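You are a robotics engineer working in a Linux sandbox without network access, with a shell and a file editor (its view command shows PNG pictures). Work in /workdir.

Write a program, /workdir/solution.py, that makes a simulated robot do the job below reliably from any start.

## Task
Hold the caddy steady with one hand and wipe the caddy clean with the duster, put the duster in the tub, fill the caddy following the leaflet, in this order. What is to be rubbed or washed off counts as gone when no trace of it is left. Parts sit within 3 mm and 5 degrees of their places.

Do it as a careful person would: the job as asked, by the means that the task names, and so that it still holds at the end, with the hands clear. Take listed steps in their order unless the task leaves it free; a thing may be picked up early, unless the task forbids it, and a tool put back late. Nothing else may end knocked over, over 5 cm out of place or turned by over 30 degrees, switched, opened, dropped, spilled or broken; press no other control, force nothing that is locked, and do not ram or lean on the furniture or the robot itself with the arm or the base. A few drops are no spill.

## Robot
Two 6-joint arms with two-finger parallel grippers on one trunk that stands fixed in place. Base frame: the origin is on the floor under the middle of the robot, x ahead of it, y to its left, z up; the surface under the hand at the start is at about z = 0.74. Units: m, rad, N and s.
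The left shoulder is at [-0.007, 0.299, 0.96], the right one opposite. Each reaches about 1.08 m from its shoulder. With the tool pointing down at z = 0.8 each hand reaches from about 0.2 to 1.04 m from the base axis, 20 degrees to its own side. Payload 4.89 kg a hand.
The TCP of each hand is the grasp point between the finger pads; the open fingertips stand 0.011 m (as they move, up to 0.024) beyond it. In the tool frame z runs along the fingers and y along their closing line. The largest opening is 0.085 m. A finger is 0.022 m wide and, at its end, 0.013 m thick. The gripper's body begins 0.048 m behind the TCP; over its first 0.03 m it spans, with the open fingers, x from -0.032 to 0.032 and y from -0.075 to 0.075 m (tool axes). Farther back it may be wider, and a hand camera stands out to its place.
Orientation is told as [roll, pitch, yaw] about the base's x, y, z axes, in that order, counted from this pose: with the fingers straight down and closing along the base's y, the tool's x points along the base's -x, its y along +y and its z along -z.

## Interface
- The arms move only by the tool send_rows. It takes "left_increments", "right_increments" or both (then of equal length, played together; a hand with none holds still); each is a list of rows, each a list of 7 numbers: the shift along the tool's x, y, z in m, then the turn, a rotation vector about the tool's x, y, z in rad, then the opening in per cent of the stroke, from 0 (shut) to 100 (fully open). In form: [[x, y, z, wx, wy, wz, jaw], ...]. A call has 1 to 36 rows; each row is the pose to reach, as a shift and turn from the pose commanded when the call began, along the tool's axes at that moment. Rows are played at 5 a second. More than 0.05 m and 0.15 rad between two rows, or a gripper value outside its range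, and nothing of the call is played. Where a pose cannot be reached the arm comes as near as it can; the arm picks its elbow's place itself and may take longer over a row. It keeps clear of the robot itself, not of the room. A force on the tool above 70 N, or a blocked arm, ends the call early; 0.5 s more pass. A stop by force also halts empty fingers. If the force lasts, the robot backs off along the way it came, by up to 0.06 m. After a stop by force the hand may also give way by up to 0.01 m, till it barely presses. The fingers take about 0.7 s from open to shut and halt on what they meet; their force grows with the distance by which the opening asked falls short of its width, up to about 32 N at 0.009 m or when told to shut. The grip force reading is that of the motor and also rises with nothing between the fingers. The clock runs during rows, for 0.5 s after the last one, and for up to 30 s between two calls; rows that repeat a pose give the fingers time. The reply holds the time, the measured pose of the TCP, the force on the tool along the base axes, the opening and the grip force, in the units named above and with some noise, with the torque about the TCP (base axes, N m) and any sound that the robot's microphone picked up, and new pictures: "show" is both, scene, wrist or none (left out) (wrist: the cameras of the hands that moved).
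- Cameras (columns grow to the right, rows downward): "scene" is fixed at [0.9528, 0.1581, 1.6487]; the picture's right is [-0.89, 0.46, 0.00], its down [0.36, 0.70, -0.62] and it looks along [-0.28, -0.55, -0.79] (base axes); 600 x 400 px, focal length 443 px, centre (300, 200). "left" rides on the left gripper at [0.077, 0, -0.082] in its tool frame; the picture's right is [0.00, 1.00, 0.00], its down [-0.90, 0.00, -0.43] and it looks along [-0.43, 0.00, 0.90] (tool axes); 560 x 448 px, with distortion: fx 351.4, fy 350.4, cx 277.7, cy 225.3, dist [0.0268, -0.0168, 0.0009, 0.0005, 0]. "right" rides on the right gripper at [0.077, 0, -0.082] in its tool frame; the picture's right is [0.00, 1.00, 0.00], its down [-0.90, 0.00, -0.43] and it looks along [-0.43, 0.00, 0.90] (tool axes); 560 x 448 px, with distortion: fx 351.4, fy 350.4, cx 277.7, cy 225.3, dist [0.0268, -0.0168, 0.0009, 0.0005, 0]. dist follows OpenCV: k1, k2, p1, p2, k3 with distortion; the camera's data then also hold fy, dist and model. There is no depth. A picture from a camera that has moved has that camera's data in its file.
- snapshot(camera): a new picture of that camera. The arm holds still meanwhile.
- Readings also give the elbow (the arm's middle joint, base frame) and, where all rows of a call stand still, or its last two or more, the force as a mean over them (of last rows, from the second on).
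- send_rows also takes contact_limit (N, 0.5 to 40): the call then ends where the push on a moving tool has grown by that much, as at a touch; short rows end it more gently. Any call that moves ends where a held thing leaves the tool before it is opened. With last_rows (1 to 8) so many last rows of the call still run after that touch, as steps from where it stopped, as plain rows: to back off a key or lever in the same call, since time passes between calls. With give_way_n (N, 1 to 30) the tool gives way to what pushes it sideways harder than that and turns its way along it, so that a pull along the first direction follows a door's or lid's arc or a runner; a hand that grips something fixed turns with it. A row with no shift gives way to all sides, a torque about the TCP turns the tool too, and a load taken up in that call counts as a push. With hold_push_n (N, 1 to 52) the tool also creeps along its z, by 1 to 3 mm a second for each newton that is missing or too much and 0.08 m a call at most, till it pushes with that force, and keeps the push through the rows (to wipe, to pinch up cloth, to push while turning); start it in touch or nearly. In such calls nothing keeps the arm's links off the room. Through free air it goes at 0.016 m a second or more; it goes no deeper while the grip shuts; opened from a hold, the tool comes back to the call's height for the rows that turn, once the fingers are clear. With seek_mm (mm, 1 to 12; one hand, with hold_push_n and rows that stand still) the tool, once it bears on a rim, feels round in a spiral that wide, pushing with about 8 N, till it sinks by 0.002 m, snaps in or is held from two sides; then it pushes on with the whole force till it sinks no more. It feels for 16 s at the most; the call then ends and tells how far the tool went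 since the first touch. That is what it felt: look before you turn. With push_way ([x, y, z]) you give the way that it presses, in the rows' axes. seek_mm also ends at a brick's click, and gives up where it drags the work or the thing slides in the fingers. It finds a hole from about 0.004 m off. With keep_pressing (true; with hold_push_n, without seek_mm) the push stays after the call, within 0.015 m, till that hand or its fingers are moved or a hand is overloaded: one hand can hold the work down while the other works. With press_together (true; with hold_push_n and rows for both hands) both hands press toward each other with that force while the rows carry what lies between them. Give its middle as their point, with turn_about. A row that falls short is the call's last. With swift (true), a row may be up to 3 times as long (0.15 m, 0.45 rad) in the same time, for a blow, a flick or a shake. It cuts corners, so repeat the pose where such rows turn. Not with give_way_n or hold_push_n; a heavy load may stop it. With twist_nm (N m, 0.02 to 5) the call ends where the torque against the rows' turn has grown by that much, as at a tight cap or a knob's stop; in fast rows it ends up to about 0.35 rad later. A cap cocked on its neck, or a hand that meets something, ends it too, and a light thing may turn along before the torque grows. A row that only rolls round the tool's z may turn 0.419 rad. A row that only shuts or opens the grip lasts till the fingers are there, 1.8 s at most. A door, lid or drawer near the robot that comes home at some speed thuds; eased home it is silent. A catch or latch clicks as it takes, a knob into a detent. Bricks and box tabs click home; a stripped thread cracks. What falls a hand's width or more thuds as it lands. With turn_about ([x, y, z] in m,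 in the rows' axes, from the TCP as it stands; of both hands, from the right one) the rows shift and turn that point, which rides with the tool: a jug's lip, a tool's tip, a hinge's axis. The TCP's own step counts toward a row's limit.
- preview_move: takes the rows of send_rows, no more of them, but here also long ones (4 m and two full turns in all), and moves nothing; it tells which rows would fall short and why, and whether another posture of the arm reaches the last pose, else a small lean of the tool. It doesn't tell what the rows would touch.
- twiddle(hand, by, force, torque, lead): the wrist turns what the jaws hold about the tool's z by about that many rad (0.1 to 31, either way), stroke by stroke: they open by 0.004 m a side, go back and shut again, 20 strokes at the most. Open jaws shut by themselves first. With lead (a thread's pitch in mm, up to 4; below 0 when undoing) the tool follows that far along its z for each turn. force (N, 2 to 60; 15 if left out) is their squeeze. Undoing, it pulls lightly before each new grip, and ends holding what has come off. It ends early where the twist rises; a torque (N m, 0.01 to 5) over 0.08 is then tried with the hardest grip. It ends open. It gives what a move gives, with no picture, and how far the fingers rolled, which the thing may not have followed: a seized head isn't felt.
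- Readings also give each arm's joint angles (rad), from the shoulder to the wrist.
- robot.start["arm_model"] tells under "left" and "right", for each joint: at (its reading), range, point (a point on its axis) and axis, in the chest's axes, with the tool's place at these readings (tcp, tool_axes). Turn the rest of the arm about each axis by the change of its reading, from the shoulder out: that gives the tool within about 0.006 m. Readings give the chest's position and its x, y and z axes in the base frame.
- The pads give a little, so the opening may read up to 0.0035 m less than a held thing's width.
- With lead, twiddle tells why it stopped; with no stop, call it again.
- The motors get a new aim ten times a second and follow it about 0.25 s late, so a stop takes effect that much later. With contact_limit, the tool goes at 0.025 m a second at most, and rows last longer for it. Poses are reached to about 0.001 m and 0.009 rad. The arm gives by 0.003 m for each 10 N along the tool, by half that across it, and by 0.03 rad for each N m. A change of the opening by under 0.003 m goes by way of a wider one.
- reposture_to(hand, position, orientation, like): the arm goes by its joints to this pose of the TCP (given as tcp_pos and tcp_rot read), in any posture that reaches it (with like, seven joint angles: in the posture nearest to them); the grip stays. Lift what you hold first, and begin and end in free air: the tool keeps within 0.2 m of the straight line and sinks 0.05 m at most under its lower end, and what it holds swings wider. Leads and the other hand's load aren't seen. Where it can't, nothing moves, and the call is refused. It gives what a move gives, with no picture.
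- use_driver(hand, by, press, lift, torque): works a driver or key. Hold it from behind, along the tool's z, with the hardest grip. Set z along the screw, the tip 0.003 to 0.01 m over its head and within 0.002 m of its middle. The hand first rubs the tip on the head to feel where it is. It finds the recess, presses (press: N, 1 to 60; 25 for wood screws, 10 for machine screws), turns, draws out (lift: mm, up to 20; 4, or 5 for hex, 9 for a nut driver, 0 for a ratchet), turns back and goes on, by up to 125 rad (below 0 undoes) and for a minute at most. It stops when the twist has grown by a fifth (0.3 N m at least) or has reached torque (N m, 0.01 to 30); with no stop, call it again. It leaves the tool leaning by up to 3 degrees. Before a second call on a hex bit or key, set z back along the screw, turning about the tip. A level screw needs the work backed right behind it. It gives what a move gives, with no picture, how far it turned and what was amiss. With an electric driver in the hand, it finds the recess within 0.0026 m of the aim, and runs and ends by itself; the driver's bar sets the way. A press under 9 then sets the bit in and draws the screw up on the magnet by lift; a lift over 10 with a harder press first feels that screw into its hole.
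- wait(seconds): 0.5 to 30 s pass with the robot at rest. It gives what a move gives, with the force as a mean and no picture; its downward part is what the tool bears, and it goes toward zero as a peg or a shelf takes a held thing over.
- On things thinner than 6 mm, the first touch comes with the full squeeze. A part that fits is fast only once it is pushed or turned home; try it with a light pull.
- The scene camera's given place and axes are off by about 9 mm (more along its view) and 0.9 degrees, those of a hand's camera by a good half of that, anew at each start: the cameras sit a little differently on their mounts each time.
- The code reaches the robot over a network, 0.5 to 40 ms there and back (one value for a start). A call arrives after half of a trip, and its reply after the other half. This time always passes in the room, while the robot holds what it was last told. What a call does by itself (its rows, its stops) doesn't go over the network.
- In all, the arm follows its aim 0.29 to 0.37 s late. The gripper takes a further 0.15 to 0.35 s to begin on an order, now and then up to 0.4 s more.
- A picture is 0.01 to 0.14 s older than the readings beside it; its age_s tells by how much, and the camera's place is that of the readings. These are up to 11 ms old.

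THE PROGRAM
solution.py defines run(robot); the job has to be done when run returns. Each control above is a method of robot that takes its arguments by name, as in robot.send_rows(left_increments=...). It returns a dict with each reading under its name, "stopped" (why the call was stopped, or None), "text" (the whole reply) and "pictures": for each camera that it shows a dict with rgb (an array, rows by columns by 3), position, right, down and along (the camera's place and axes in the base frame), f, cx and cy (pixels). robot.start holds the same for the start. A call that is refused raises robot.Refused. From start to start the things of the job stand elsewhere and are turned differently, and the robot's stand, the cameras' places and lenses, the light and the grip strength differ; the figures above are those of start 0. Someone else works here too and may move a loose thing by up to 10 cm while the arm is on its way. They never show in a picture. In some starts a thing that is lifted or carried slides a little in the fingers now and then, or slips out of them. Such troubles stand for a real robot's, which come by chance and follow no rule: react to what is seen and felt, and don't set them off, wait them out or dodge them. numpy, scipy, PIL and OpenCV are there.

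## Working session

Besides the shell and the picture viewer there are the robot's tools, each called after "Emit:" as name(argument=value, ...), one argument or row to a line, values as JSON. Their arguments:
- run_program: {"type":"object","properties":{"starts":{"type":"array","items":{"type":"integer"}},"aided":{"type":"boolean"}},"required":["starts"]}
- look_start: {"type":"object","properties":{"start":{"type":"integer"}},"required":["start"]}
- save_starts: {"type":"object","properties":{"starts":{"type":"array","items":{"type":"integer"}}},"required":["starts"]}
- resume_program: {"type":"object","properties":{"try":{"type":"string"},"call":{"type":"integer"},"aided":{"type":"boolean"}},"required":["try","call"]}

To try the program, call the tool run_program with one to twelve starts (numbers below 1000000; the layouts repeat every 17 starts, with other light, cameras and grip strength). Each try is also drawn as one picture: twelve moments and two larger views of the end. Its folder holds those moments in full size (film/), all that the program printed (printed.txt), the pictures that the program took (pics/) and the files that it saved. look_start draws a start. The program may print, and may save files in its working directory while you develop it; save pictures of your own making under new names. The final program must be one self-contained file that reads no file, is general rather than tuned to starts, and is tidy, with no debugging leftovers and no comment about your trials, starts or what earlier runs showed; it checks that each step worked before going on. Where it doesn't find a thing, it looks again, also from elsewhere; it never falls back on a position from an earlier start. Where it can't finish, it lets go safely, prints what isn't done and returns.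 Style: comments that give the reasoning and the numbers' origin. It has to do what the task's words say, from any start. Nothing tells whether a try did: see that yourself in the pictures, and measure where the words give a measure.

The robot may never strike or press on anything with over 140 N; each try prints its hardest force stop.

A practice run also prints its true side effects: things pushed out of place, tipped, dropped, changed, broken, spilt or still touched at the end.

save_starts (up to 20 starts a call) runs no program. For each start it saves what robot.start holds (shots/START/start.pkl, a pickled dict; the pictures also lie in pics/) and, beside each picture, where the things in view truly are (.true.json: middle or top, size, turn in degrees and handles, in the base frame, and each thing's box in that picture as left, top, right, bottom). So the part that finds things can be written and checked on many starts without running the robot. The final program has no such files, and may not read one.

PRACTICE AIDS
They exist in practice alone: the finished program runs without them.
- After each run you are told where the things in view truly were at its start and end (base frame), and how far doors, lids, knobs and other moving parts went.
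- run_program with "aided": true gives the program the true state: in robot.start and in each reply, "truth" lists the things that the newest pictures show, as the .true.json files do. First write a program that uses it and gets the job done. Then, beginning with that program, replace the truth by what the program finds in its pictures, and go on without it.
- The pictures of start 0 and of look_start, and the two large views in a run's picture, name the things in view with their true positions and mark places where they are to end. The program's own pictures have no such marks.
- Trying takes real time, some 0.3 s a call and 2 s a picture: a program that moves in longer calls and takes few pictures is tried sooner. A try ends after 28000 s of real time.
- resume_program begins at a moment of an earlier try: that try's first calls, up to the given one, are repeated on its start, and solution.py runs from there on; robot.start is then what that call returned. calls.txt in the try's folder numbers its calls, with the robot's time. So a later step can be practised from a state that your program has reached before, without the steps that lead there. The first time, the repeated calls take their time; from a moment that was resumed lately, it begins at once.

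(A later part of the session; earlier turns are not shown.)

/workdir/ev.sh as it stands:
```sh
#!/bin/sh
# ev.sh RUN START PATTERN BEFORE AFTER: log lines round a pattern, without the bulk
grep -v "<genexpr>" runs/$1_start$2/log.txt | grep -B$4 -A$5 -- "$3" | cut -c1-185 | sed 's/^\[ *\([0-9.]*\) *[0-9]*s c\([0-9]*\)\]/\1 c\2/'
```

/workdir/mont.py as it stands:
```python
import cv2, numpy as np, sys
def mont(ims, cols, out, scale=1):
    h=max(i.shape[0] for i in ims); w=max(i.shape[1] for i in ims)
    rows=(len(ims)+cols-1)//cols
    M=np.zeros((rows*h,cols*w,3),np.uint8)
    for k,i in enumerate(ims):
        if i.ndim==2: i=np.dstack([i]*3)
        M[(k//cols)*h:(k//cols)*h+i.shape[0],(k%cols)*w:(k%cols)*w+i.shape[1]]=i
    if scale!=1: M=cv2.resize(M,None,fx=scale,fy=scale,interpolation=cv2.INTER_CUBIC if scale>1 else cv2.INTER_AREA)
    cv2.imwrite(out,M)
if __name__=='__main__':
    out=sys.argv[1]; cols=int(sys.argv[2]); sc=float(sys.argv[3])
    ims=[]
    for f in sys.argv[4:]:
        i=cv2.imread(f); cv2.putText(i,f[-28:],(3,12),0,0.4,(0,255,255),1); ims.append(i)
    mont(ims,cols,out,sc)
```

Emit:
run_program(
  starts=[52,58,67,68,69,70],
  aided=true,
)

```text
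start 52: the program ran to its end; ended at 1881 s after 574 calls; force stops 0; side effects: none; picture: runs/035_start52/film.png
truly, at the start (base frame, m): caddy middle [0.752, 0.224, 0.781], turned -88.0 degrees; duster middle [0.724, 0.524, 0.747]; duster tub top [0.923, 0.45, 0.744], turned -89.0 degrees; pocket divider middle [0.963, 0.008, 0.783], turned -90.0 degrees; pocket divider middle [0.963, -0.078, 0.783], turned -90.0 degrees; tissue pack middle [0.776, -0.035, 0.778], turned -89.0 degrees; slotted lid middle [0.685, -0.036, 0.76], turned -89.0 degrees; sugar pot middle [0.888, -0.124, 0.797], turned -90.0 degrees; stirrer pot middle [0.886, 0.052, 0.797], turned -90.0 degrees; toothpick pot middle [0.887, -0.036, 0.797], turned -90.0 degrees; tissue tray middle [0.729, -0.036, 0.746], turned -89.0 degrees; tub middle [0.923, 0.45, 0.767], turned -89.0 degrees
truly, at the end (base frame, m): caddy middle [0.752, 0.224, 0.781], turned -88.0 degrees; duster middle [0.927, 0.44, 0.767]; pocket divider middle [0.976, 0.004, 0.783], turned -92.0 degrees; pocket divider middle [0.868, -0.061, 0.752], turned -95.0 degrees; tissue pack middle [0.784, 0.225, 0.777], turned -88.0 degrees; slotted lid middle [0.784, 0.225, 0.823], turned -88.0 degrees; sugar pot middle [0.913, -0.119, 0.77], turned -94.0 degrees; stirrer pot middle [1.013, 0.18, 0.766], turned 21.0 degrees; toothpick pot middle [0.739, -0.038, 0.77], turned 91.0 degrees
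DROP divider
Setback: the divider slipped out of the right hand
DROP purple pot
Setback: the purple pot slipped out of the left hand
Setback: the divider is not where it was
Setback: the right arm was stopped: out of reach
Setback: the fingers missed the divider
Setback: the fingers missed the divider
Setback: the fingers missed the divider
DROP green pot
Setback: the green pot slipped out of the left hand
Not done: step divider
Setback: the orange pot slipped out of the left hand
Setback: no hand can take the divider where it is
Setback: no hand can take the divider where it is
Setback: no hand can take the divider where it is
Setback: no hand can take the divider where it is
Setback: no hand can take the divider where it is
Setback: no hand can take the divider where it is
Setback: no hand can take the divider where it is
Not done: step divider
Setback: the caddy is not where it was
Setback: the caddy is not where it was
DROP lid
Setback: the lid slipped out of the left hand
Setback: the purple pot slipped out of the right hand
Setback: the caddy is not where it was
Setback: there is no time left
Setback: there is no time left
Setback: there is no time left
Setback: there is no time left
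Setback: there is no time left
Setback: there is no time left
Not done: step purple pot
Setback: there is no time left
Setback: there is no time left
Setback: there is no time left
Setback: there is no time left
Setback: there is no time left
Setback: there is no time left
Setback: there is no time left
Setback: there is no time left
Not done: step orange pot
Setback: there is no time left
Setback: there is no time left
Setback: there is no time left
Setback: there is no time left
Setback: there is no time left
Setback: there is no time left
Setback: there is no time left
Setback: there is no time left
Not done: step green pot
Done.

start 58: the program ran to its end; ended at 1850 s after 688 calls; force stops 0; side effects: caddy stirrer was dropped, not set down; caddy sugar was dropped, not set down; picture: runs/035_start58/film.png
truly, at the start (base frame, m): caddy middle [0.728, 0.244, 0.781], turned -73.0 degrees; duster middle [0.724, 0.524, 0.747]; duster tub top [0.915, 0.483, 0.744], turned -91.0 degrees; pocket divider middle [0.953, 0.008, 0.783], turned -90.0 degrees; pocket divider middle [0.953, -0.078, 0.783], turned -90.0 degrees; tissue pack middle [0.777, -0.035, 0.778], turned -90.0 degrees; slotted lid middle [0.686, -0.035, 0.76], turned -90.0 degrees; sugar pot middle [0.877, -0.123, 0.797], turned -90.0 degrees; stirrer pot middle [0.877, 0.053, 0.797], turned -90.0 degrees; toothpick pot middle [0.877, -0.035, 0.797], turned -90.0 degrees; tissue tray middle [0.73, -0.035, 0.746], turned -90.0 degrees
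truly, at the end (base frame, m): caddy middle [0.729, 0.245, 0.781], turned -73.0 degrees; duster middle [0.916, 0.482, 0.765]; pocket divider middle [0.837, 0.281, 0.768], turned -3.0 degrees; pocket divider middle [0.711, 0.201, 0.782], turned -162.0 degrees; tissue pack middle [0.759, 0.254, 0.777], turned -72.0 degrees; slotted lid middle [0.686, -0.04, 0.76], turned -90.0 degrees; sugar pot middle [0.86, -0.319, 0.766], turned -173.0 degrees; stirrer pot middle [0.222, -0.013, 0.071], turned 136.0 degrees; toothpick pot middle [0.778, 0.115, 0.769], turned -67.0 degrees
DROP divider
Setback: the divider slipped out of the right hand
DROP purple pot
Setback: the purple pot slipped out of the left hand
DROP green pot
Setback: the green pot slipped out of the left hand
DROP orange pot
Setback: the orange pot slipped out of the left hand
DROP divider
Setback: the divider slipped out of the left hand
Setback: the divider is not where it was
Setback: the divider is not where it was
Setback: the caddy is not where it was
Setback: the caddy is not where it was
Setback: the caddy is not where it was
Setback: the caddy is not where it was
Not done: step divider
Setback: the caddy is not where it was
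Setback: the caddy is not where it was
Setback: the caddy is not where it was
Setback: the caddy is not where it was
Setback: the caddy is not where it was
Setback: the caddy is not where it was
Setback: the caddy is not where it was
Setback: the caddy is not where it was
Not done: step lid
Setback: there is no time left
Setback: there is no time left
Setback: there is no time left
Setback: there is no time left
Setback: there is no time left
Setback: there is no time left
Setback: there is no time left
Setback: there is no time left
Not done: step purple pot
Setback: there is no time left
Setback: there is no time left
Setback: there is no time left
Setback: there is no time left
Setback: there is no time left
Setback: there is no time left
Setback: there is no time left
Setback: there is no time left
Not done: step orange pot
Setback: there is no time left
Setback: there is no time left
Setback: there is no time left
Setback: there is no time left
Setback: there is no time left
Setback: there is no time left
Setback: there is no time left
Setback: there is no time left
Not done: step green pot
Done.

start 67: the program ran to its end; ended at 1854 s after 596 calls; force stops 0; side effects: none; picture: runs/035_start67/film.png
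truly, at the start (base frame, m): caddy middle [0.687, -0.334, 0.781], turned -144.0 degrees; duster middle [0.883, -0.141, 0.747]; duster tub top [0.978, -0.329, 0.744], turned -134.0 degrees; pocket divider middle [0.691, -0.679, 0.783], turned -134.0 degrees; pocket divider middle [0.631, -0.741, 0.783], turned -134.0 degrees; tissue pack middle [0.527, -0.579, 0.778], turned -132.0 degrees; slotted lid middle [0.46, -0.518, 0.76], turned -132.0 degrees; sugar pot middle [0.545, -0.72, 0.797], turned -134.0 degrees; stirrer pot middle [0.668, -0.594, 0.797], turned -134.0 degrees; toothpick pot middle [0.606, -0.657, 0.797], turned -134.0 degrees; tissue tray middle [0.492, -0.548, 0.746], turned -132.0 degrees; pot tray middle [0.626, -0.676, 0.75], turned -134.0 degrees
truly, at the end (base frame, m): caddy middle [0.766, -0.317, 0.781], turned -125.0 degrees; duster middle [0.976, -0.327, 0.766]; pocket divider middle [0.745, -0.294, 0.762], turned 145.0 degrees; pocket divider middle [0.719, -0.33, 0.782], turned -34.0 degrees; tissue pack middle [0.792, -0.336, 0.777], turned -125.0 degrees; slotted lid middle [0.792, -0.335, 0.823], turned -125.0 degrees; sugar pot middle [0.781, -0.528, 0.766], turned 137.0 degrees; stirrer pot middle [0.682, -0.607, 0.797], turned -115.0 degrees; toothpick pot middle [0.644, -0.539, 0.771], turned 136.0 degrees; tissue tray middle [0.493, -0.549, 0.746], turned -133.0 degrees; pot tray middle [0.626, -0.676, 0.75], turned -134.0 degrees
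DROP divider
Setback: the divider slipped out of the right hand
DROP green pot
Setback: the green pot slipped out of the right hand
DROP divider
Setback: the divider slipped out of the right hand
Setback: the divider slipped out of the right hand
Setback: the fingers missed the divider
Setback: the divider is not where it was
Setback: the fingers missed the divider
Setback: the fingers missed the divider
Setback: the divider is not where it was
Setback: the fingers missed the divider
Not done: step divider
DROP purple pot
Setback: the purple pot slipped out of the right hand
Setback: the fingers missed the purple pot
Setback: the fingers missed the purple pot
Setback: there is no time left
Setback: there is no time left
Setback: there is no time left
Setback: there is no time left
Setback: there is no time left
Not done: step purple pot
Setback: there is no time left
Setback: there is no time left
Setback: there is no time left
Setback: there is no time left
Setback: there is no time left
Setback: there is no time left
Setback: there is no time left
Setback: there is no time left
Not done: step orange pot
Setback: there is no time left
Setback: there is no time left
Setback: there is no time left
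Setback: there is no time left
Setback: there is no time left
Setback: there is no time left
Setback: there is no time left
Setback: there is no time left
Not done: step green pot
Done.

start 68: the program ran to its end; ended at 1823 s after 762 calls; force stops 1, the hardest at 80 N; side effects: duster tub was pushed out of place; picture: runs/035_start68/film.png
truly, at the start (base frame, m): caddy middle [0.708, -0.338, 0.781], turned -131.0 degrees; duster middle [0.883, -0.141, 0.747]; duster tub top [0.96, -0.336, 0.744], turned -134.0 degrees; pocket divider middle [0.685, -0.674, 0.783], turned -136.0 degrees; pocket divider middle [0.623, -0.733, 0.783], turned -136.0 degrees; tissue pack middle [0.525, -0.574, 0.778], turned -135.0 degrees; slotted lid middle [0.461, -0.51, 0.76], turned -135.0 degrees; sugar pot middle [0.538, -0.709, 0.797], turned -136.0 degrees; stirrer pot middle [0.665, -0.588, 0.797], turned -136.0 degrees; toothpick pot middle [0.601, -0.649, 0.797], turned -136.0 degrees; tissue tray middle [0.492, -0.541, 0.746], turned -135.0 degrees; pot tray middle [0.621, -0.669, 0.75], turned -136.0 degrees
truly, at the end (base frame, m): caddy middle [0.94, -0.005, 0.781], turned -111.0 degrees; duster middle [0.95, -0.246, 0.766]; tissue pack middle [0.971, -0.005, 0.834], turned -111.0 degrees; slotted lid middle [0.507, -0.469, 0.76], turned -130.0 degrees; sugar pot middle [0.537, -0.71, 0.797], turned -136.0 degrees; toothpick pot middle [0.884, -0.063, 0.796], turned 171.0 degrees; tissue tray middle [0.493, -0.543, 0.746], turned -135.0 degrees; pot tray middle [0.62, -0.669, 0.75], turned -136.0 degrees
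DROP divider
Setback: the divider slipped out of the right hand
Setback: the divider is not where it was
Setback: the divider is not where it was
Setback: the divider is not where it was
Setback: the divider is not where it was
Setback: the divider is not where it was
Setback: the right arm was stopped: stopped in row 8 (right hand): the force on the tool passed its limit at 80 N (the readings are from after the stop); the commanded pose is now the measured one
Setback: the divider is not where it was
Not done: step divider
Setback: the tissue pack does not show in its place
Setback: the tissue pack does not show in its place
Setback: the caddy was moved
Setback: the caddy was moved
Setback: the caddy was moved
Setback: the caddy was moved
Setback: the caddy was moved
Setback: the caddy was moved
Not done: step tissue pack
Setback: something is in the way of the lid
Setback: the lid slipped out of the right hand
Setback: something is in the way of the lid
Setback: something is in the way of the lid
Setback: the right hand cannot reach the caddy
Setback: something is in the way of the lid
Setback: something is in the way of the lid
Setback: something is in the way of the lid
Not done: step lid
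DROP purple pot
Setback: the purple pot slipped out of the right hand
Setback: the purple pot slipped out of the right hand
Setback: the fingers missed the green pot
Setback: there is no time left
Setback: there is no time left
Setback: there is no time left
Setback: there is no time left
Setback: there is no time left
Setback: there is no time left
Setback: there is no time left
Not done: step green pot
Done.

start 69: the program ran to its end; ended at 995 s after 452 calls; force stops 0; side effects: none; picture: runs/035_start69/film.png
truly, at the start (base frame, m): caddy middle [0.752, 0.224, 0.781], turned -88.0 degrees; duster middle [0.724, 0.524, 0.747]; duster tub top [0.923, 0.45, 0.744], turned -89.0 degrees; pocket divider middle [0.963, 0.008, 0.783], turned -90.0 degrees; pocket divider middle [0.963, -0.078, 0.783], turned -90.0 degrees; tissue pack middle [0.776, -0.035, 0.778], turned -89.0 degrees; slotted lid middle [0.685, -0.036, 0.76], turned -89.0 degrees; sugar pot middle [0.888, -0.124, 0.797], turned -90.0 degrees; stirrer pot middle [0.886, 0.052, 0.797], turned -90.0 degrees; toothpick pot middle [0.887, -0.036, 0.797], turned -90.0 degrees; tissue tray middle [0.729, -0.036, 0.746], turned -89.0 degrees
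truly, at the end (base frame, m): caddy middle [0.753, 0.224, 0.781], turned -88.0 degrees; duster middle [0.924, 0.45, 0.768]; pocket divider middle [0.722, 0.26, 0.782], turned 1.0 degrees; pocket divider middle [0.724, 0.187, 0.782], turned 2.0 degrees; tissue pack middle [0.785, 0.226, 0.777], turned -87.0 degrees; slotted lid middle [0.785, 0.225, 0.823], turned -88.0 degrees; sugar pot middle [0.72, 0.297, 0.796], turned -98.0 degrees; stirrer pot middle [0.722, 0.223, 0.796], turned -91.0 degrees; toothpick pot middle [0.724, 0.15, 0.796], turned -89.0 degrees
DROP divider
Setback: the divider slipped out of the right hand
Setback: the divider does not show in its place
Setback: the divider is not where it was
Setback: the divider is not where it was
DROP divider
Setback: the divider slipped out of the right hand
DROP lid
Setback: the lid slipped out of the left hand
DROP purple pot
Setback: the purple pot slipped out of the right hand
Setback: the purple pot does not show in its place
Setback: the purple pot does not show in its place
Setback: the purple pot does not show in its place
Setback: the purple pot does not show in its place
DROP orange pot
Setback: the orange pot slipped out of the left hand
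Done.

start 70: the program ran to its end; ended at 935 s after 323 calls; force stops 0; side effects: none; picture: runs/035_start70/film.png
truly, at the start (base frame, m): caddy middle [0.741, 0.253, 0.781], turned -103.0 degrees; duster middle [0.724, 0.524, 0.747]; duster tub top [0.922, 0.483, 0.744], turned -94.0 degrees; pocket divider middle [0.953, 0.008, 0.783], turned -90.0 degrees; pocket divider middle [0.953, -0.078, 0.783], turned -90.0 degrees; tissue pack middle [0.777, -0.035, 0.778], turned -90.0 degrees; slotted lid middle [0.686, -0.035, 0.76], turned -90.0 degrees; sugar pot middle [0.877, -0.123, 0.797], turned -90.0 degrees; stirrer pot middle [0.877, 0.053, 0.797], turned -90.0 degrees; toothpick pot middle [0.877, -0.035, 0.797], turned -90.0 degrees; tea towel middle [0.754, 0.812, 0.758]; tub middle [0.922, 0.483, 0.767], turned -94.0 degrees
truly, at the end (base frame, m): caddy middle [0.741, 0.252, 0.781], turned -103.0 degrees; duster middle [0.922, 0.482, 0.764]; pocket divider middle [0.719, 0.296, 0.782], turned -13.0 degrees; tissue pack middle [0.772, 0.245, 0.777], turned -103.0 degrees; slotted lid middle [0.772, 0.245, 0.823], turned -103.0 degrees; sugar pot middle [0.727, 0.332, 0.796], turned -99.0 degrees; stirrer pot middle [0.861, 0.274, 0.765], turned -18.0 degrees; toothpick pot middle [0.694, 0.187, 0.796], turned -134.0 degrees
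DROP purple pot
Setback: the purple pot slipped out of the right hand
DROP orange pot
Setback: the orange pot slipped out of the left hand
Setback: no hand can take the orange pot where it is
Setback: no hand can take the orange pot where it is
Setback: no hand can take the orange pot where it is
Setback: no hand can take the orange pot where it is
Setback: no hand can take the orange pot where it is
Setback: no hand can take the orange pot where it is
Setback: no hand can take the orange pot where it is
Not done: step orange pot
DROP green pot
Setback: the green pot slipped out of the left hand
Done.
```

```bash
cd /workdir; ./ev.sh 035 58 "caddy is not where" 16 0 | head -64
```

```text
654.6 c237 take divider left 
672.0 c240   fit v71 recognise divider (833.5 234.5 769.3 | -90.1 0.1 -0.5) d (-0.4 -0.3 -0.0 | -0.2 -0.2 0.4) sup 1.00 sh 1.00 col 0.34 w 0.74 sp 1.79
675.4 c242   feel False err [-0.4  1.1 -0.2] F [0.3, 0.2, 0.4]
676.9 c243   grip 0 0.0046 41.5
678.1 c244 insert left 
686.6 c247   truth pocket divider off [ 1. -0.  1.] yaw 18.0 tilt 180
686.6 c247   fit v72 fit divider (690.2 272.1 1220.7 | 0.6 -0.5 -71.5) d (-0.3 4.7 1.3 | 0.6 -0.5 0.5) sup 1.00 sh 0.56 col 0.90 w 1.00 sp 2.59
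686.6 c247   fit v72 stayed caddy (727.8 244.7 740.0 | 0.0 0.0 17.8) d (0.0 0.0 0.0 | 0.0 0.0 0.0) sup 0.00 sh 0.00 col 0.00 w 0.00 sp 2.00
686.6 c247   hold (26.8 0.3 83.1 | 138.6 0.0 -90.7) False
686.6 c247 seek_caddy left
689.3 c249   truth pocket divider off [-3. -1. -2.] yaw 18.0 tilt 180
689.3 c249   fit v73 recognise caddy (727.8 244.7 740.0 | 0.0 0.0 17.8) d (0.0 0.0 0.0 | 0.0 0.0 0.0) sup 0.00 sh 0.00 col 0.00 w 0.00 sp 10.00
689.3 c249   sight v73 caddy
692.7 c251   truth pocket divider off [-3. -1. -1.] yaw 18.0 tilt 180
692.7 c251   fit v74 recognise caddy (727.8 244.7 740.0 | 0.0 0.0 17.8) d (0.0 0.0 0.0 | 0.0 0.0 0.0) sup 0.00 sh 0.00 col 0.00 w 0.00 sp 10.00
692.7 c251   sight v74 caddy
Setback: the caddy is not where it was
--
748.4 c272 take divider left 
765.4 c275   fit v80 recognise divider (833.8 235.5 770.0 | 91.0 -0.0 179.5) d (0.1 0.0 0.8 | 0.4 0.4 0.3) sup 1.00 sh 1.00 col 0.28 w 0.68 sp 1.80
768.8 c277   feel False err [-0.4 -0.8  0.4] F [0.3, -1.2, -0.3]
770.2 c278   grip 0 0.0048 40.8
771.4 c279 insert left 
780.4 c282   truth pocket divider off [ 1.  1. -0.] yaw 18.0 tilt 179
780.4 c282   fit v81 fit divider (689.8 271.6 1219.4 | -0.5 0.0 108.1) d (0.7 -4.0 -0.1 | -0.4 0.4 0.4) sup 1.00 sh 0.60 col 1.00 w 1.00 sp 2.10
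780.4 c282   fit v81 stayed caddy (727.7 244.9 740.0 | 0.0 0.0 17.7) d (0.0 -0.0 0.0 | 0.0 0.0 0.0) sup 0.00 sh 0.00 col 0.00 w 0.00 sp 2.00
780.4 c282   hold (27.1 0.7 82.1 | -137.8 -0.0 89.5) False
780.4 c282 seek_caddy left
783.0 c284   truth pocket divider off [-3. -2. -0.] yaw 18.0 tilt 179
783.0 c284   fit v82 recognise caddy (727.7 244.9 740.0 | 0.0 0.0 17.7) d (0.0 -0.0 0.0 | 0.0 0.0 0.0) sup 0.00 sh 0.00 col 0.00 w 0.00 sp 10.00
783.0 c284   sight v82 caddy
786.4 c286   truth pocket divider off [-2. -2. -1.] yaw 18.0 tilt 179
786.4 c286   fit v83 recognise caddy (727.7 244.9 740.0 | 0.0 0.0 17.7) d (0.0 -0.0 0.0 | 0.0 0.0 0.0) sup 0.00 sh 0.00 col 0.00 w 0.00 sp 10.00
786.4 c286   sight v83 caddy
Setback: the caddy is not where it was
--
848.0 c311 take divider left 
864.9 c314   fit v91 recognise divider (836.1 314.0 767.6 | 88.9 0.0 -1.2) d (-0.5 0.4 0.5 | 0.0 0.2 -0.3) sup 1.00 sh 1.00 col 0.91 w 1.00 sp 2.33
868.6 c316   feel False err [-0.7 -0.1 -1.5] F [-0.3, -0.5, 0.1]
870.1 c317   grip 0 0.0049 40.8
871.3 c318 insert left 
880.2 c321   truth pocket divider off [-0. -1.  0.] yaw 18.0 tilt 179
880.2 c321   fit v92 fit divider (689.1 272.2 1295.4 | -178.6 -0.5 -72.0) d (-0.9 -2.2 -0.4 | 1.3 0.2 -0.3) sup 1.00 sh 0.71 col 1.00 w 1.00 sp 3.32
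880.2 c321   fit v92 stayed caddy (727.5 245.1 740.0 | 0.0 0.0 17.8) d (0.0 0.0 0.0 | 0.0 0.0 0.0) sup 0.00 sh 0.00 col 0.00 w 0.00 sp 2.00
880.2 c321   hold (-21.1 0.9 23.9 | -41.7 0.0 -90.3) False
880.2 c321 seek_caddy left
883.0 c323   truth pocket divider off [-3. -2. -1.] yaw 18.0 tilt 179
883.0 c323   fit v93 recognise caddy (727.5 245.1 740.0 | 0.0 0.0 17.8) d (0.0 0.0 0.0 | 0.0 0.0 0.0) sup 0.00 sh 0.00 col 0.00 w 0.00 sp 10.00
883.0 c323   sight v93 caddy
886.6 c325   truth pocket divider off [-3. -1. -1.] yaw 18.0 tilt 179
886.6 c325   fit v94 recognise caddy (727.5 245.1 740.0 | 0.0 0.0 17.8) d (0.0 0.0 0.0 | 0.0 0.0 0.0) sup 0.00 sh 0.00 col 0.00 w 0.00 sp 10.00
886.6 c325   sight v94 caddy
Setback: the caddy is not where it was
--
942.9 c346 take divider left 
960.8 c349   fit v100 recognise divider (834.1 240.4 770.2 | 90.9 0.0 178.1) d (-0.1 -0.1 0.3 | 0.1 0.4 0.5) sup 1.00 sh 1.00 col 0.25 w 0.65 sp 1.80
964.2 c351   feel False err [1.  0.1 1. ] F [-0.4, 0.0, 0.9]
965.5 c352   grip 0 0.0048 40.5
966.7 c353 insert left 
976.0 c356   truth pocket divider off [1. 0. 0.] yaw 18.0 tilt 180
976.0 c356   fit v101 fit divider (691.9 274.0 1220.0 | -1.6 0.4 108.2) d (0.4 -5.6 0.2 | -1.9 0.3 0.3) sup 1.00 sh 0.55 col 0.85 w 1.00 sp 2.52
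976.0 c356   fit v101 stayed caddy (727.7 245.0 740.0 | 0.0 0.0 17.8) d (0.0 -0.0 0.0 | 0.0 0.0 0.0) sup 0.00 sh 0.00 col 0.00 w 0.00 sp 2.00
976.0 c356   hold (26.3 0.4 84.0 | -139.2 -0.0 89.5) False
976.0 c356 seek_caddy left
```

```bash
cd /workdir; grep -v "<genexpr>" runs/035_start68/log.txt | sed -n '/DROP divider/,/Not done: step divider/p' | cut -c1-185 | sed 's/^\[ *\([0-9.]*\) *[0-9]*s c\([0-9]*\)\]/\1/' | grep -vE "caddy|confirm|locate" | head -90
```

```text
242.8 DROP divider 13 19
Setback: the divider slipped out of the right hand
254.8   fit v37 recognise divider (709.3 -287.3 864.5 | -0.2 0.0 49.7) d (2.7 0.4 0.0 | -0.0 -0.0 0.4) sup 0.22 sh 1.00 col 0.00 w 0.09 sp 0.54
254.8   fit v37 recognise divider (709.3 -287.4 864.6 | -0.2 0.0 49.7) d (2.7 0.4 0.1 | 0.0 0.0 0.4) sup 0.22 sh 1.00 col 0.00 w 0.09 sp 4.99
254.8   sight v37 divider (759.9 -354.9 745.0 | 0.0 0.0 139.5) 0.72
257.9   fit v38 recognise divider (760.2 -354.6 745.0 | 0.0 0.0 139.4) d (-0.0 -0.4 0.0 | 0.0 0.0 -0.1) sup 0.45 sh 1.00 col 0.85 w 0.45 sp 0.31
257.9   fit v38 recognise divider (760.0 -354.4 746.5 | 0.0 0.0 139.5) d (0.2 -0.5 1.5 | 0.0 0.0 0.0) sup 0.47 sh 1.00 col 0.85 w 0.47 sp 4.13
257.9   fit v38 stayed divider (760.6 -355.4 745.0 | 0.0 0.0 139.2) d (-0.9 -0.1 0.0 | 0.0 0.0 -0.3) sup 0.49 sh 1.00 col 0.85 w 0.49 sp 0.30
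257.9   sight v38 divider
261.0   sight v39 divider (758.3 -353.3 745.0 | 0.0 0.0 139.1) 0.52
264.0   fit v40 recognise divider (760.1 -355.0 745.0 | 0.0 0.0 138.6) d (-2.5 0.1 0.0 | 0.0 0.0 -0.5) sup 0.43 sh 1.00 col 0.85 w 0.43 sp 0.32
264.0   fit v40 recognise divider (760.5 -355.1 742.9 | 0.0 0.0 138.6) d (-2.8 -0.1 -2.1 | 0.0 0.0 -0.5) sup 0.49 sh 1.00 col 0.88 w 0.49 sp 4.15
264.0   fit v40 stayed divider (760.8 -355.2 745.0 | 0.0 0.0 139.2) d (-3.2 -0.2 0.0 | 0.0 0.0 0.1) sup 0.50 sh 1.00 col 0.85 w 0.50 sp 0.30
264.0   sight v40 divider
278.9 STUDY 41 divider [ 0.758 -0.35   0.77 ] (array([ 0.75 , -0.348,  0.787]), array([ 0.7 , -0.51, -0.49]), np.float64(0.5)) [([0.746, -0.343, 0.773], 44), ([0.661, -0.3
293.1   sight v44 divider
310.0 STUDY 45 divider [ 0.735 -0.339  0.77 ] (array([ 0.747, -0.345,  0.779]), array([ 0.8 , -0.61,  0.01]), np.float64(0.54)) [([0.746, -0.343, 0.773], 44), ([0.661, -0.
318.6   sight v48 divider (755.8 -349.2 745.0 | 0.0 0.0 138.9) 0.48
323.4   fit v49 recognise divider (760.6 -355.2 745.0 | 0.0 0.0 143.5) d (-7.5 1.3 0.0 | 0.0 0.0 4.6) sup 0.44 sh 1.00 col 0.85 w 0.44 sp 0.32
323.4   fit v49 recognise divider (760.0 -354.7 743.8 | 0.0 0.0 138.9) d (-6.8 1.4 -1.2 | 0.0 0.0 0.0) sup 0.55 sh 1.00 col 0.87 w 0.55 sp 3.74
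323.4   fit v49 stayed divider (755.5 -351.2 745.0 | 0.0 0.0 138.9) d (-1.1 1.6 0.0 | 0.0 0.0 0.0) sup 0.30 sh 1.00 col 0.85 w 0.30 sp 0.53
323.4   sight v49 divider
328.7   sight v50 divider (971.5 -535.5 745.2 | 0.0 -0.1 2.4) 0.44
334.1   fit v51 recognise divider (971.9 -542.3 745.0 | 0.0 0.0 3.5) d (0.1 -6.8 0.0 | 0.0 0.0 1.1) sup 0.26 sh 1.00 col 0.50 w 0.24 sp 0.50
334.1   fit v51 recognise divider (970.8 -542.3 745.9 | 0.0 0.0 5.7) d (-1.0 -6.8 0.9 | 0.0 0.0 3.3) sup 0.30 sh 1.00 col 0.49 w 0.27 sp 2.80
334.1   fit v51 stayed divider (972.0 -537.0 745.0 | 0.0 0.0 2.2) d (0.4 -1.5 0.0 | 0.0 0.0 -0.1) sup 0.35 sh 1.00 col 0.48 w 0.30 sp 0.37
334.1   sight v51 divider
350.7 STUDY 52 divider [ 0.964 -0.626  0.77 ] (array([ 0.967, -0.569,  0.798]), array([0.75, 0.61, 0.26]), np.float64(0.66)) [([0.746, -0.343, 0.773], 44), ([0.661, -0.347
368.9   sight v55 divider
393.5 STUDY 56 divider [ 0.779 -0.014  0.77 ] (array([0.734, 0.029, 0.846]), array([-0.1 , -0.98, -0.18]), np.float64(0.32)) [([0.746, -0.343, 0.773], 44), ([0.661, -0.347
418.0 STUDY 59 divider [ 0.787 -0.361  0.77 ] (array([ 0.75 , -0.347,  0.777]), array([ 0.76, -0.65, -0.06]), np.float64(0.61)) [([0.746, -0.343, 0.773], 44), ([0.661, -0.
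435.5   sight v62 divider (887.5 641.7 745.0 | 0.0 0.0 -29.8) 0.78 (953.2 577.9 745.0 | 0.0 0.0 114.0) 0.40
439.4   fit v63 recognise divider (887.5 648.6 745.0 | 0.0 0.0 -29.3) d (-3.4 6.0 -0.0 | 0.0 0.0 0.4) sup 0.04 sh 1.00 col 0.00 w 0.02 sp 2.10
439.4   fit v63 recognise divider (887.4 649.3 745.1 | 0.0 0.0 -30.3) d (-3.9 6.6 0.1 | 0.0 0.0 -0.6) sup 0.05 sh 1.00 col 0.00 w 0.02 sp 4.85
439.4   sight v63 divider
442.8   fit v64 recognise divider (949.4 576.7 745.0 | 0.0 0.0 116.3) d (0.4 4.0 0.0 | 0.0 0.0 2.3) sup 0.05 sh 1.00 col 0.00 w 0.02 sp 4.58
442.8   fit v64 recognise divider (950.5 577.5 744.2 | 0.0 0.0 115.4) d (0.7 2.7 -0.8 | 0.0 0.0 1.4) sup 0.06 sh 1.00 col 0.00 w 0.03 sp 5.74
442.8   sight v64 divider
458.5 STUDY 65 divider [0.975 0.59  0.77 ] (array([0.869, 0.608, 0.78 ]), array([ 0.02,  0.99, -0.1 ]), np.float64(0.27)) [([0.746, -0.343, 0.773], 44), ([0.661, -0.347, 0
484.2 STUDY 68 divider [0.649 0.298 0.77 ] (array([0.673, 0.282, 0.879]), array([-0.99,  0.07, -0.08]), np.float64(0.3)) [([0.746, -0.343, 0.773], 44), ([0.661, -0.347, 0.
500.4   sight v71 divider
518.7 STUDY 72 divider [0.585 1.182 0.77 ] (array([0.543, 1.14 , 0.849]), array([-0.01,  1.  ,  0.06]), np.float64(0.25)) [([0.746, -0.343, 0.773], 44), ([0.661, -0.347, 0
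537.8   sight v75 divider
554.8 STUDY 76 divider [ 0.917 -0.648  0.77 ] (array([ 0.883, -0.658,  0.809]), array([ 0.67,  0.74, -0.01]), np.float64(0.72)) [([0.746, -0.343, 0.773], 44), ([0.661, -0.
554.8   plan divider right w5 lean 49>44 tip [ 0. -6. 14.] to (709.7 -290.0 819.5 | 180.0 -0.0 49.3) True
554.8 take divider right 
574.1   fit v79 recognise divider (858.5 -686.8 806.5 | 91.3 -22.3 137.5) d (-2.0 -2.3 -0.1 | 0.4 0.1 0.8) sup 0.33 sh 1.00 col 0.00 w 0.13 sp 2.28
574.1   sight v79 divider
Setback: the divider is not where it was
585.2   fit v81 recognise divider (861.0 -688.7 811.4 | 92.5 -24.8 141.7) d (-3.1 3.4 0.1 | 3.4 4.0 3.2) sup 0.41 sh 1.00 col 0.00 w 0.17 sp 1.51
585.2   sight v81 divider
588.1   sight v82 divider (978.4 -622.4 745.0 | 0.0 0.0 -48.2) 0.50 (905.9 -677.5 745.0 | 0.0 0.0 143.1) 0.44
591.3   fit v83 recognise divider (975.8 -625.7 745.0 | 0.0 0.0 -48.4) d (0.7 -4.2 0.0 | 0.0 0.0 -0.2) sup 0.47 sh 1.00 col 1.00 w 0.47 sp 0.36
591.3   fit v83 recognise divider (974.7 -625.3 747.1 | 0.0 0.0 -48.5) d (-0.3 -4.8 2.1 | 0.0 0.0 -0.3) sup 0.50 sh 1.00 col 1.00 w 0.50 sp 2.73
591.3   fit v83 stayed divider (979.5 -622.7 745.0 | 0.0 0.0 -48.5) d (1.0 0.6 0.0 | 0.0 0.0 -0.3) sup 0.58 sh 1.00 col 1.00 w 0.58 sp 0.35
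591.3   sight v83 divider
594.2   fit v84 recognise divider (906.8 -677.7 745.0 | 0.0 0.0 140.3) d (-0.9 -0.3 0.0 | 0.0 0.0 -2.9) sup 0.33 sh 1.00 col 0.95 w 0.33 sp 0.60
594.2   fit v84 recognise divider (906.4 -676.1 746.6 | 0.0 0.0 142.9) d (0.4 -1.4 1.6 | 0.0 0.0 -0.2) sup 0.33 sh 1.00 col 0.90 w 0.33 sp 3.48
594.2   fit v84 stayed divider (907.2 -676.7 745.0 | 0.0 0.0 143.3) d (-0.5 -1.4 0.0 | 0.0 0.0 0.1) sup 0.52 sh 1.00 col 0.90 w 0.52 sp 0.31
594.2   sight v84 divider
609.1 STUDY 85 divider [ 0.899 -0.715  0.77 ] (array([ 0.872, -0.726,  0.812]), array([ 0.59,  0.81, -0.  ]), np.float64(0.65)) [([0.746, -0.343, 0.773], 44), ([0.661, -0.
633.3 STUDY 88 divider [ 0.995 -0.608  0.77 ] (array([ 0.981, -0.595,  0.817]), array([-0.66, -0.72, -0.21]), np.float64(0.7)) [([0.746, -0.343, 0.773], 44), ([0.661, -0.3
647.9   sight v91 divider (963.7 -621.9 745.0 | 0.0 0.0 -53.2) 0.62 (1004.7 -780.5 745.0 | 0.0 0.0 -48.7) 0.43
652.7   fit v92 recognise divider (954.4 -625.0 745.0 | 0.0 0.0 -47.7) d (-3.1 -9.3 0.0 | 0.0 0.0 5.5) sup 0.42 sh 1.00 col 0.90 w 0.42 sp 0.54
652.7   fit v92 recognise divider (953.9 -624.5 747.2 | 0.0 0.0 -46.7) d (-3.8 -9.4 2.2 | 0.0 0.0 6.5) sup 0.41 sh 1.00 col 0.90 w 0.41 sp 3.29
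652.7   fit v92 stayed divider (960.6 -622.2 745.0 | 0.0 0.0 -53.1) d (-1.6 -2.7 0.0 | 0.0 0.0 0.1) sup 0.33 sh 1.00 col 0.68 w 0.33 sp 0.58
652.7   sight v92 divider
655.9   fit v93 recognise divider (1011.9 -769.9 745.0 | 0.0 0.0 -56.6) d (-3.3 12.4 0.0 | 0.0 0.0 -7.9) sup 0.47 sh 1.00 col 0.00 w 0.19 sp 0.48
655.9   fit v93 recognise divider (1015.0 -771.6 741.4 | 0.0 0.0 -52.1) d (0.1 13.6 -3.6 | 0.0 0.0 -3.4) sup 0.50 sh 1.00 col 0.00 w 0.20 sp 2.80
655.9   sight v93 divider (891.2 -700.6 745.0 | 0.0 0.0 -35.6) 0.70
658.9   fit v94 recognise divider (887.1 -703.0 745.0 | 0.0 0.0 -36.3) d (-1.9 -4.3 0.0 | 0.0 0.0 -0.7) sup 0.61 sh 1.00 col 1.00 w 0.61 sp 0.30
658.9   fit v94 recognise divider (887.8 -703.1 743.3 | 0.0 0.0 -36.2) d (-1.3 -4.0 -1.7 | 0.0 0.0 -0.6) sup 0.60 sh 1.00 col 1.00 w 0.60 sp 2.65
658.9   plan divider right w56 lean 0>0 tip [ 0.  0. 60.] to (709.6 -290.1 743.5 | 0.0 0.0 49.3) True
658.9 take divider right 
663.0   fit v95 recognise divider (883.7 -705.2 745.0 | 0.0 0.0 -36.8) d (-1.4 -3.8 0.0 | 0.0 0.0 -0.6) sup 0.53 sh 1.00 col 1.00 w 0.53 sp 0.16
663.0   fit v95 recognise divider (891.2 -706.6 731.5 | 0.0 0.0 -36.8) d (5.4 -0.5 -13.5 | 0.0 0.0 -0.5) sup 0.57 sh 1.00 col 1.00 w 0.57 sp 0.99
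663.0   fit v95 stayed divider (885.4 -703.8 745.0 | 0.0 0.0 -36.1) d (-0.9 -1.6 0.0 | 0.0 0.0 0.2) sup 0.57 sh 1.00 col 1.00 w 0.57 sp 0.17
663.0   sight v95 divider
Setback: the divider is not where it was
672.0   fit v97 recognise divider (884.6 -706.6 745.0 | 0.0 0.0 -36.2) d (0.1 -4.4 -0.0 | 0.0 0.0 0.1) sup 0.76 sh 1.00 col 1.00 w 0.76 sp 0.20
685.6 STUDY 98 divider [ 0.885 -0.707  0.783] (array([ 0.882, -0.713,  0.812]), array([-0.59, -0.81, -0.02]), np.float64(0.71)) [([0.746, -0.343, 0.773], 44), ([0.661, -0.
685.6   plan divider None
685.6   plan divider right w76 lean 12>44 tip [-6.  6. 38.] to (515.6 -537.2 813.5 | 105.2 -90.0 0.0) False
685.6 take divider right 
715.2   fit v101 recognise divider (903.4 -682.8 811.6 | -90.8 -33.4 145.1) d (-0.3 0.7 0.9 | 0.5 -0.4 0.2) sup 0.53 sh 1.00 col 0.50 w 0.48 sp 0.65
715.2   sight v101 divider
Setback: the divider is not where it was
723.7   fit v103 recognise divider (902.8 -682.5 812.8 | -90.7 -34.8 144.6) d (1.0 0.1 0.9 | 0.3 0.1 -1.2) sup 0.61 sh 1.00 col 0.43 w 0.51 sp 1.69
737.9 STUDY 104 divider [ 0.881 -0.713  0.812] (array([ 0.886, -0.706,  0.812]), array([-0.59, -0.81, -0.01]), np.float64(0.67)) [([0.746, -0.343, 0.773], 44), ([0.661, -0
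737.9   plan divider None
```

```bash
cd /workdir; python3 lv.py 35:68 "[38,41,76,79,94,98]" 3 1; grep -B8 -A3 "80 N" runs/035_start68/log.txt | grep -v genexpr | cut -c1-200 | head -30
```

```text
[ 831.9 1174s c302]   fit v117 recognise divider (1012.5 -851.0 747.9 | 0.0 0.0 127.4) d (-1.2 1.0 2.9 | 0.0 0.0 3.0) sup 0.24 sh 1.00 col 0.97 w 0.24 sp 3.62
[ 831.9 1174s c302]   fit v117 stayed divider (1012.8 -851.8 745.0 | 0.0 0.0 123.9) d (-2.0 1.2 0.0 | 0.0 0.0 -0.5) sup 0.38 sh 1.00 col 0.90 w 0.38 sp 0.57
[ 831.9 1175s c302]   sight v117 divider
[ 831.9 1175s c302] confirm divider 
[ 835.5 1180s c304]   fit v118 recognise divider (964.0 -616.9 745.0 | 0.0 0.0 141.7) d (-0.6 -11.1 0.0 | 0.0 0.0 8.3) sup 0.11 sh 1.00 col 0.00 w 0.04 sp 0.79
[ 835.5 1180s c304]   fit v118 recognise divider (962.7 -617.4 746.2 | 0.0 0.0 141.1) d (-0.1 -9.8 1.2 | 0.0 0.0 7.7) sup 0.08 sh 1.00 col 0.00 w 0.03 sp 4.68
[ 835.5 1181s c304]   sight v118 divider
[ 851.0 1202s c311] STUDY 119 divider [ 0.895 -0.718  0.77 ] None [([0.746, -0.343, 0.773], 44), ([0.661, -0.347, 0.782], 0)]
[ 859.0 1222s c314]   reply send_rows stopped in row 8 (right hand): the force on the tool passed its limit at 80 N (the readings are from after the ['stops so far']
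Setback: the right arm was stopped: stopped in row 8 (right hand): the force on the tool passed its limit at 80 N (the readings are from after the stop); the commanded pose is now the measured one
[ 861.1 1222s c314] locate caddy
[ 861.1 1222s c314] confirm caddy 
[ 861.1 1227s c315]   reply send_rows None ['stops so far']
```

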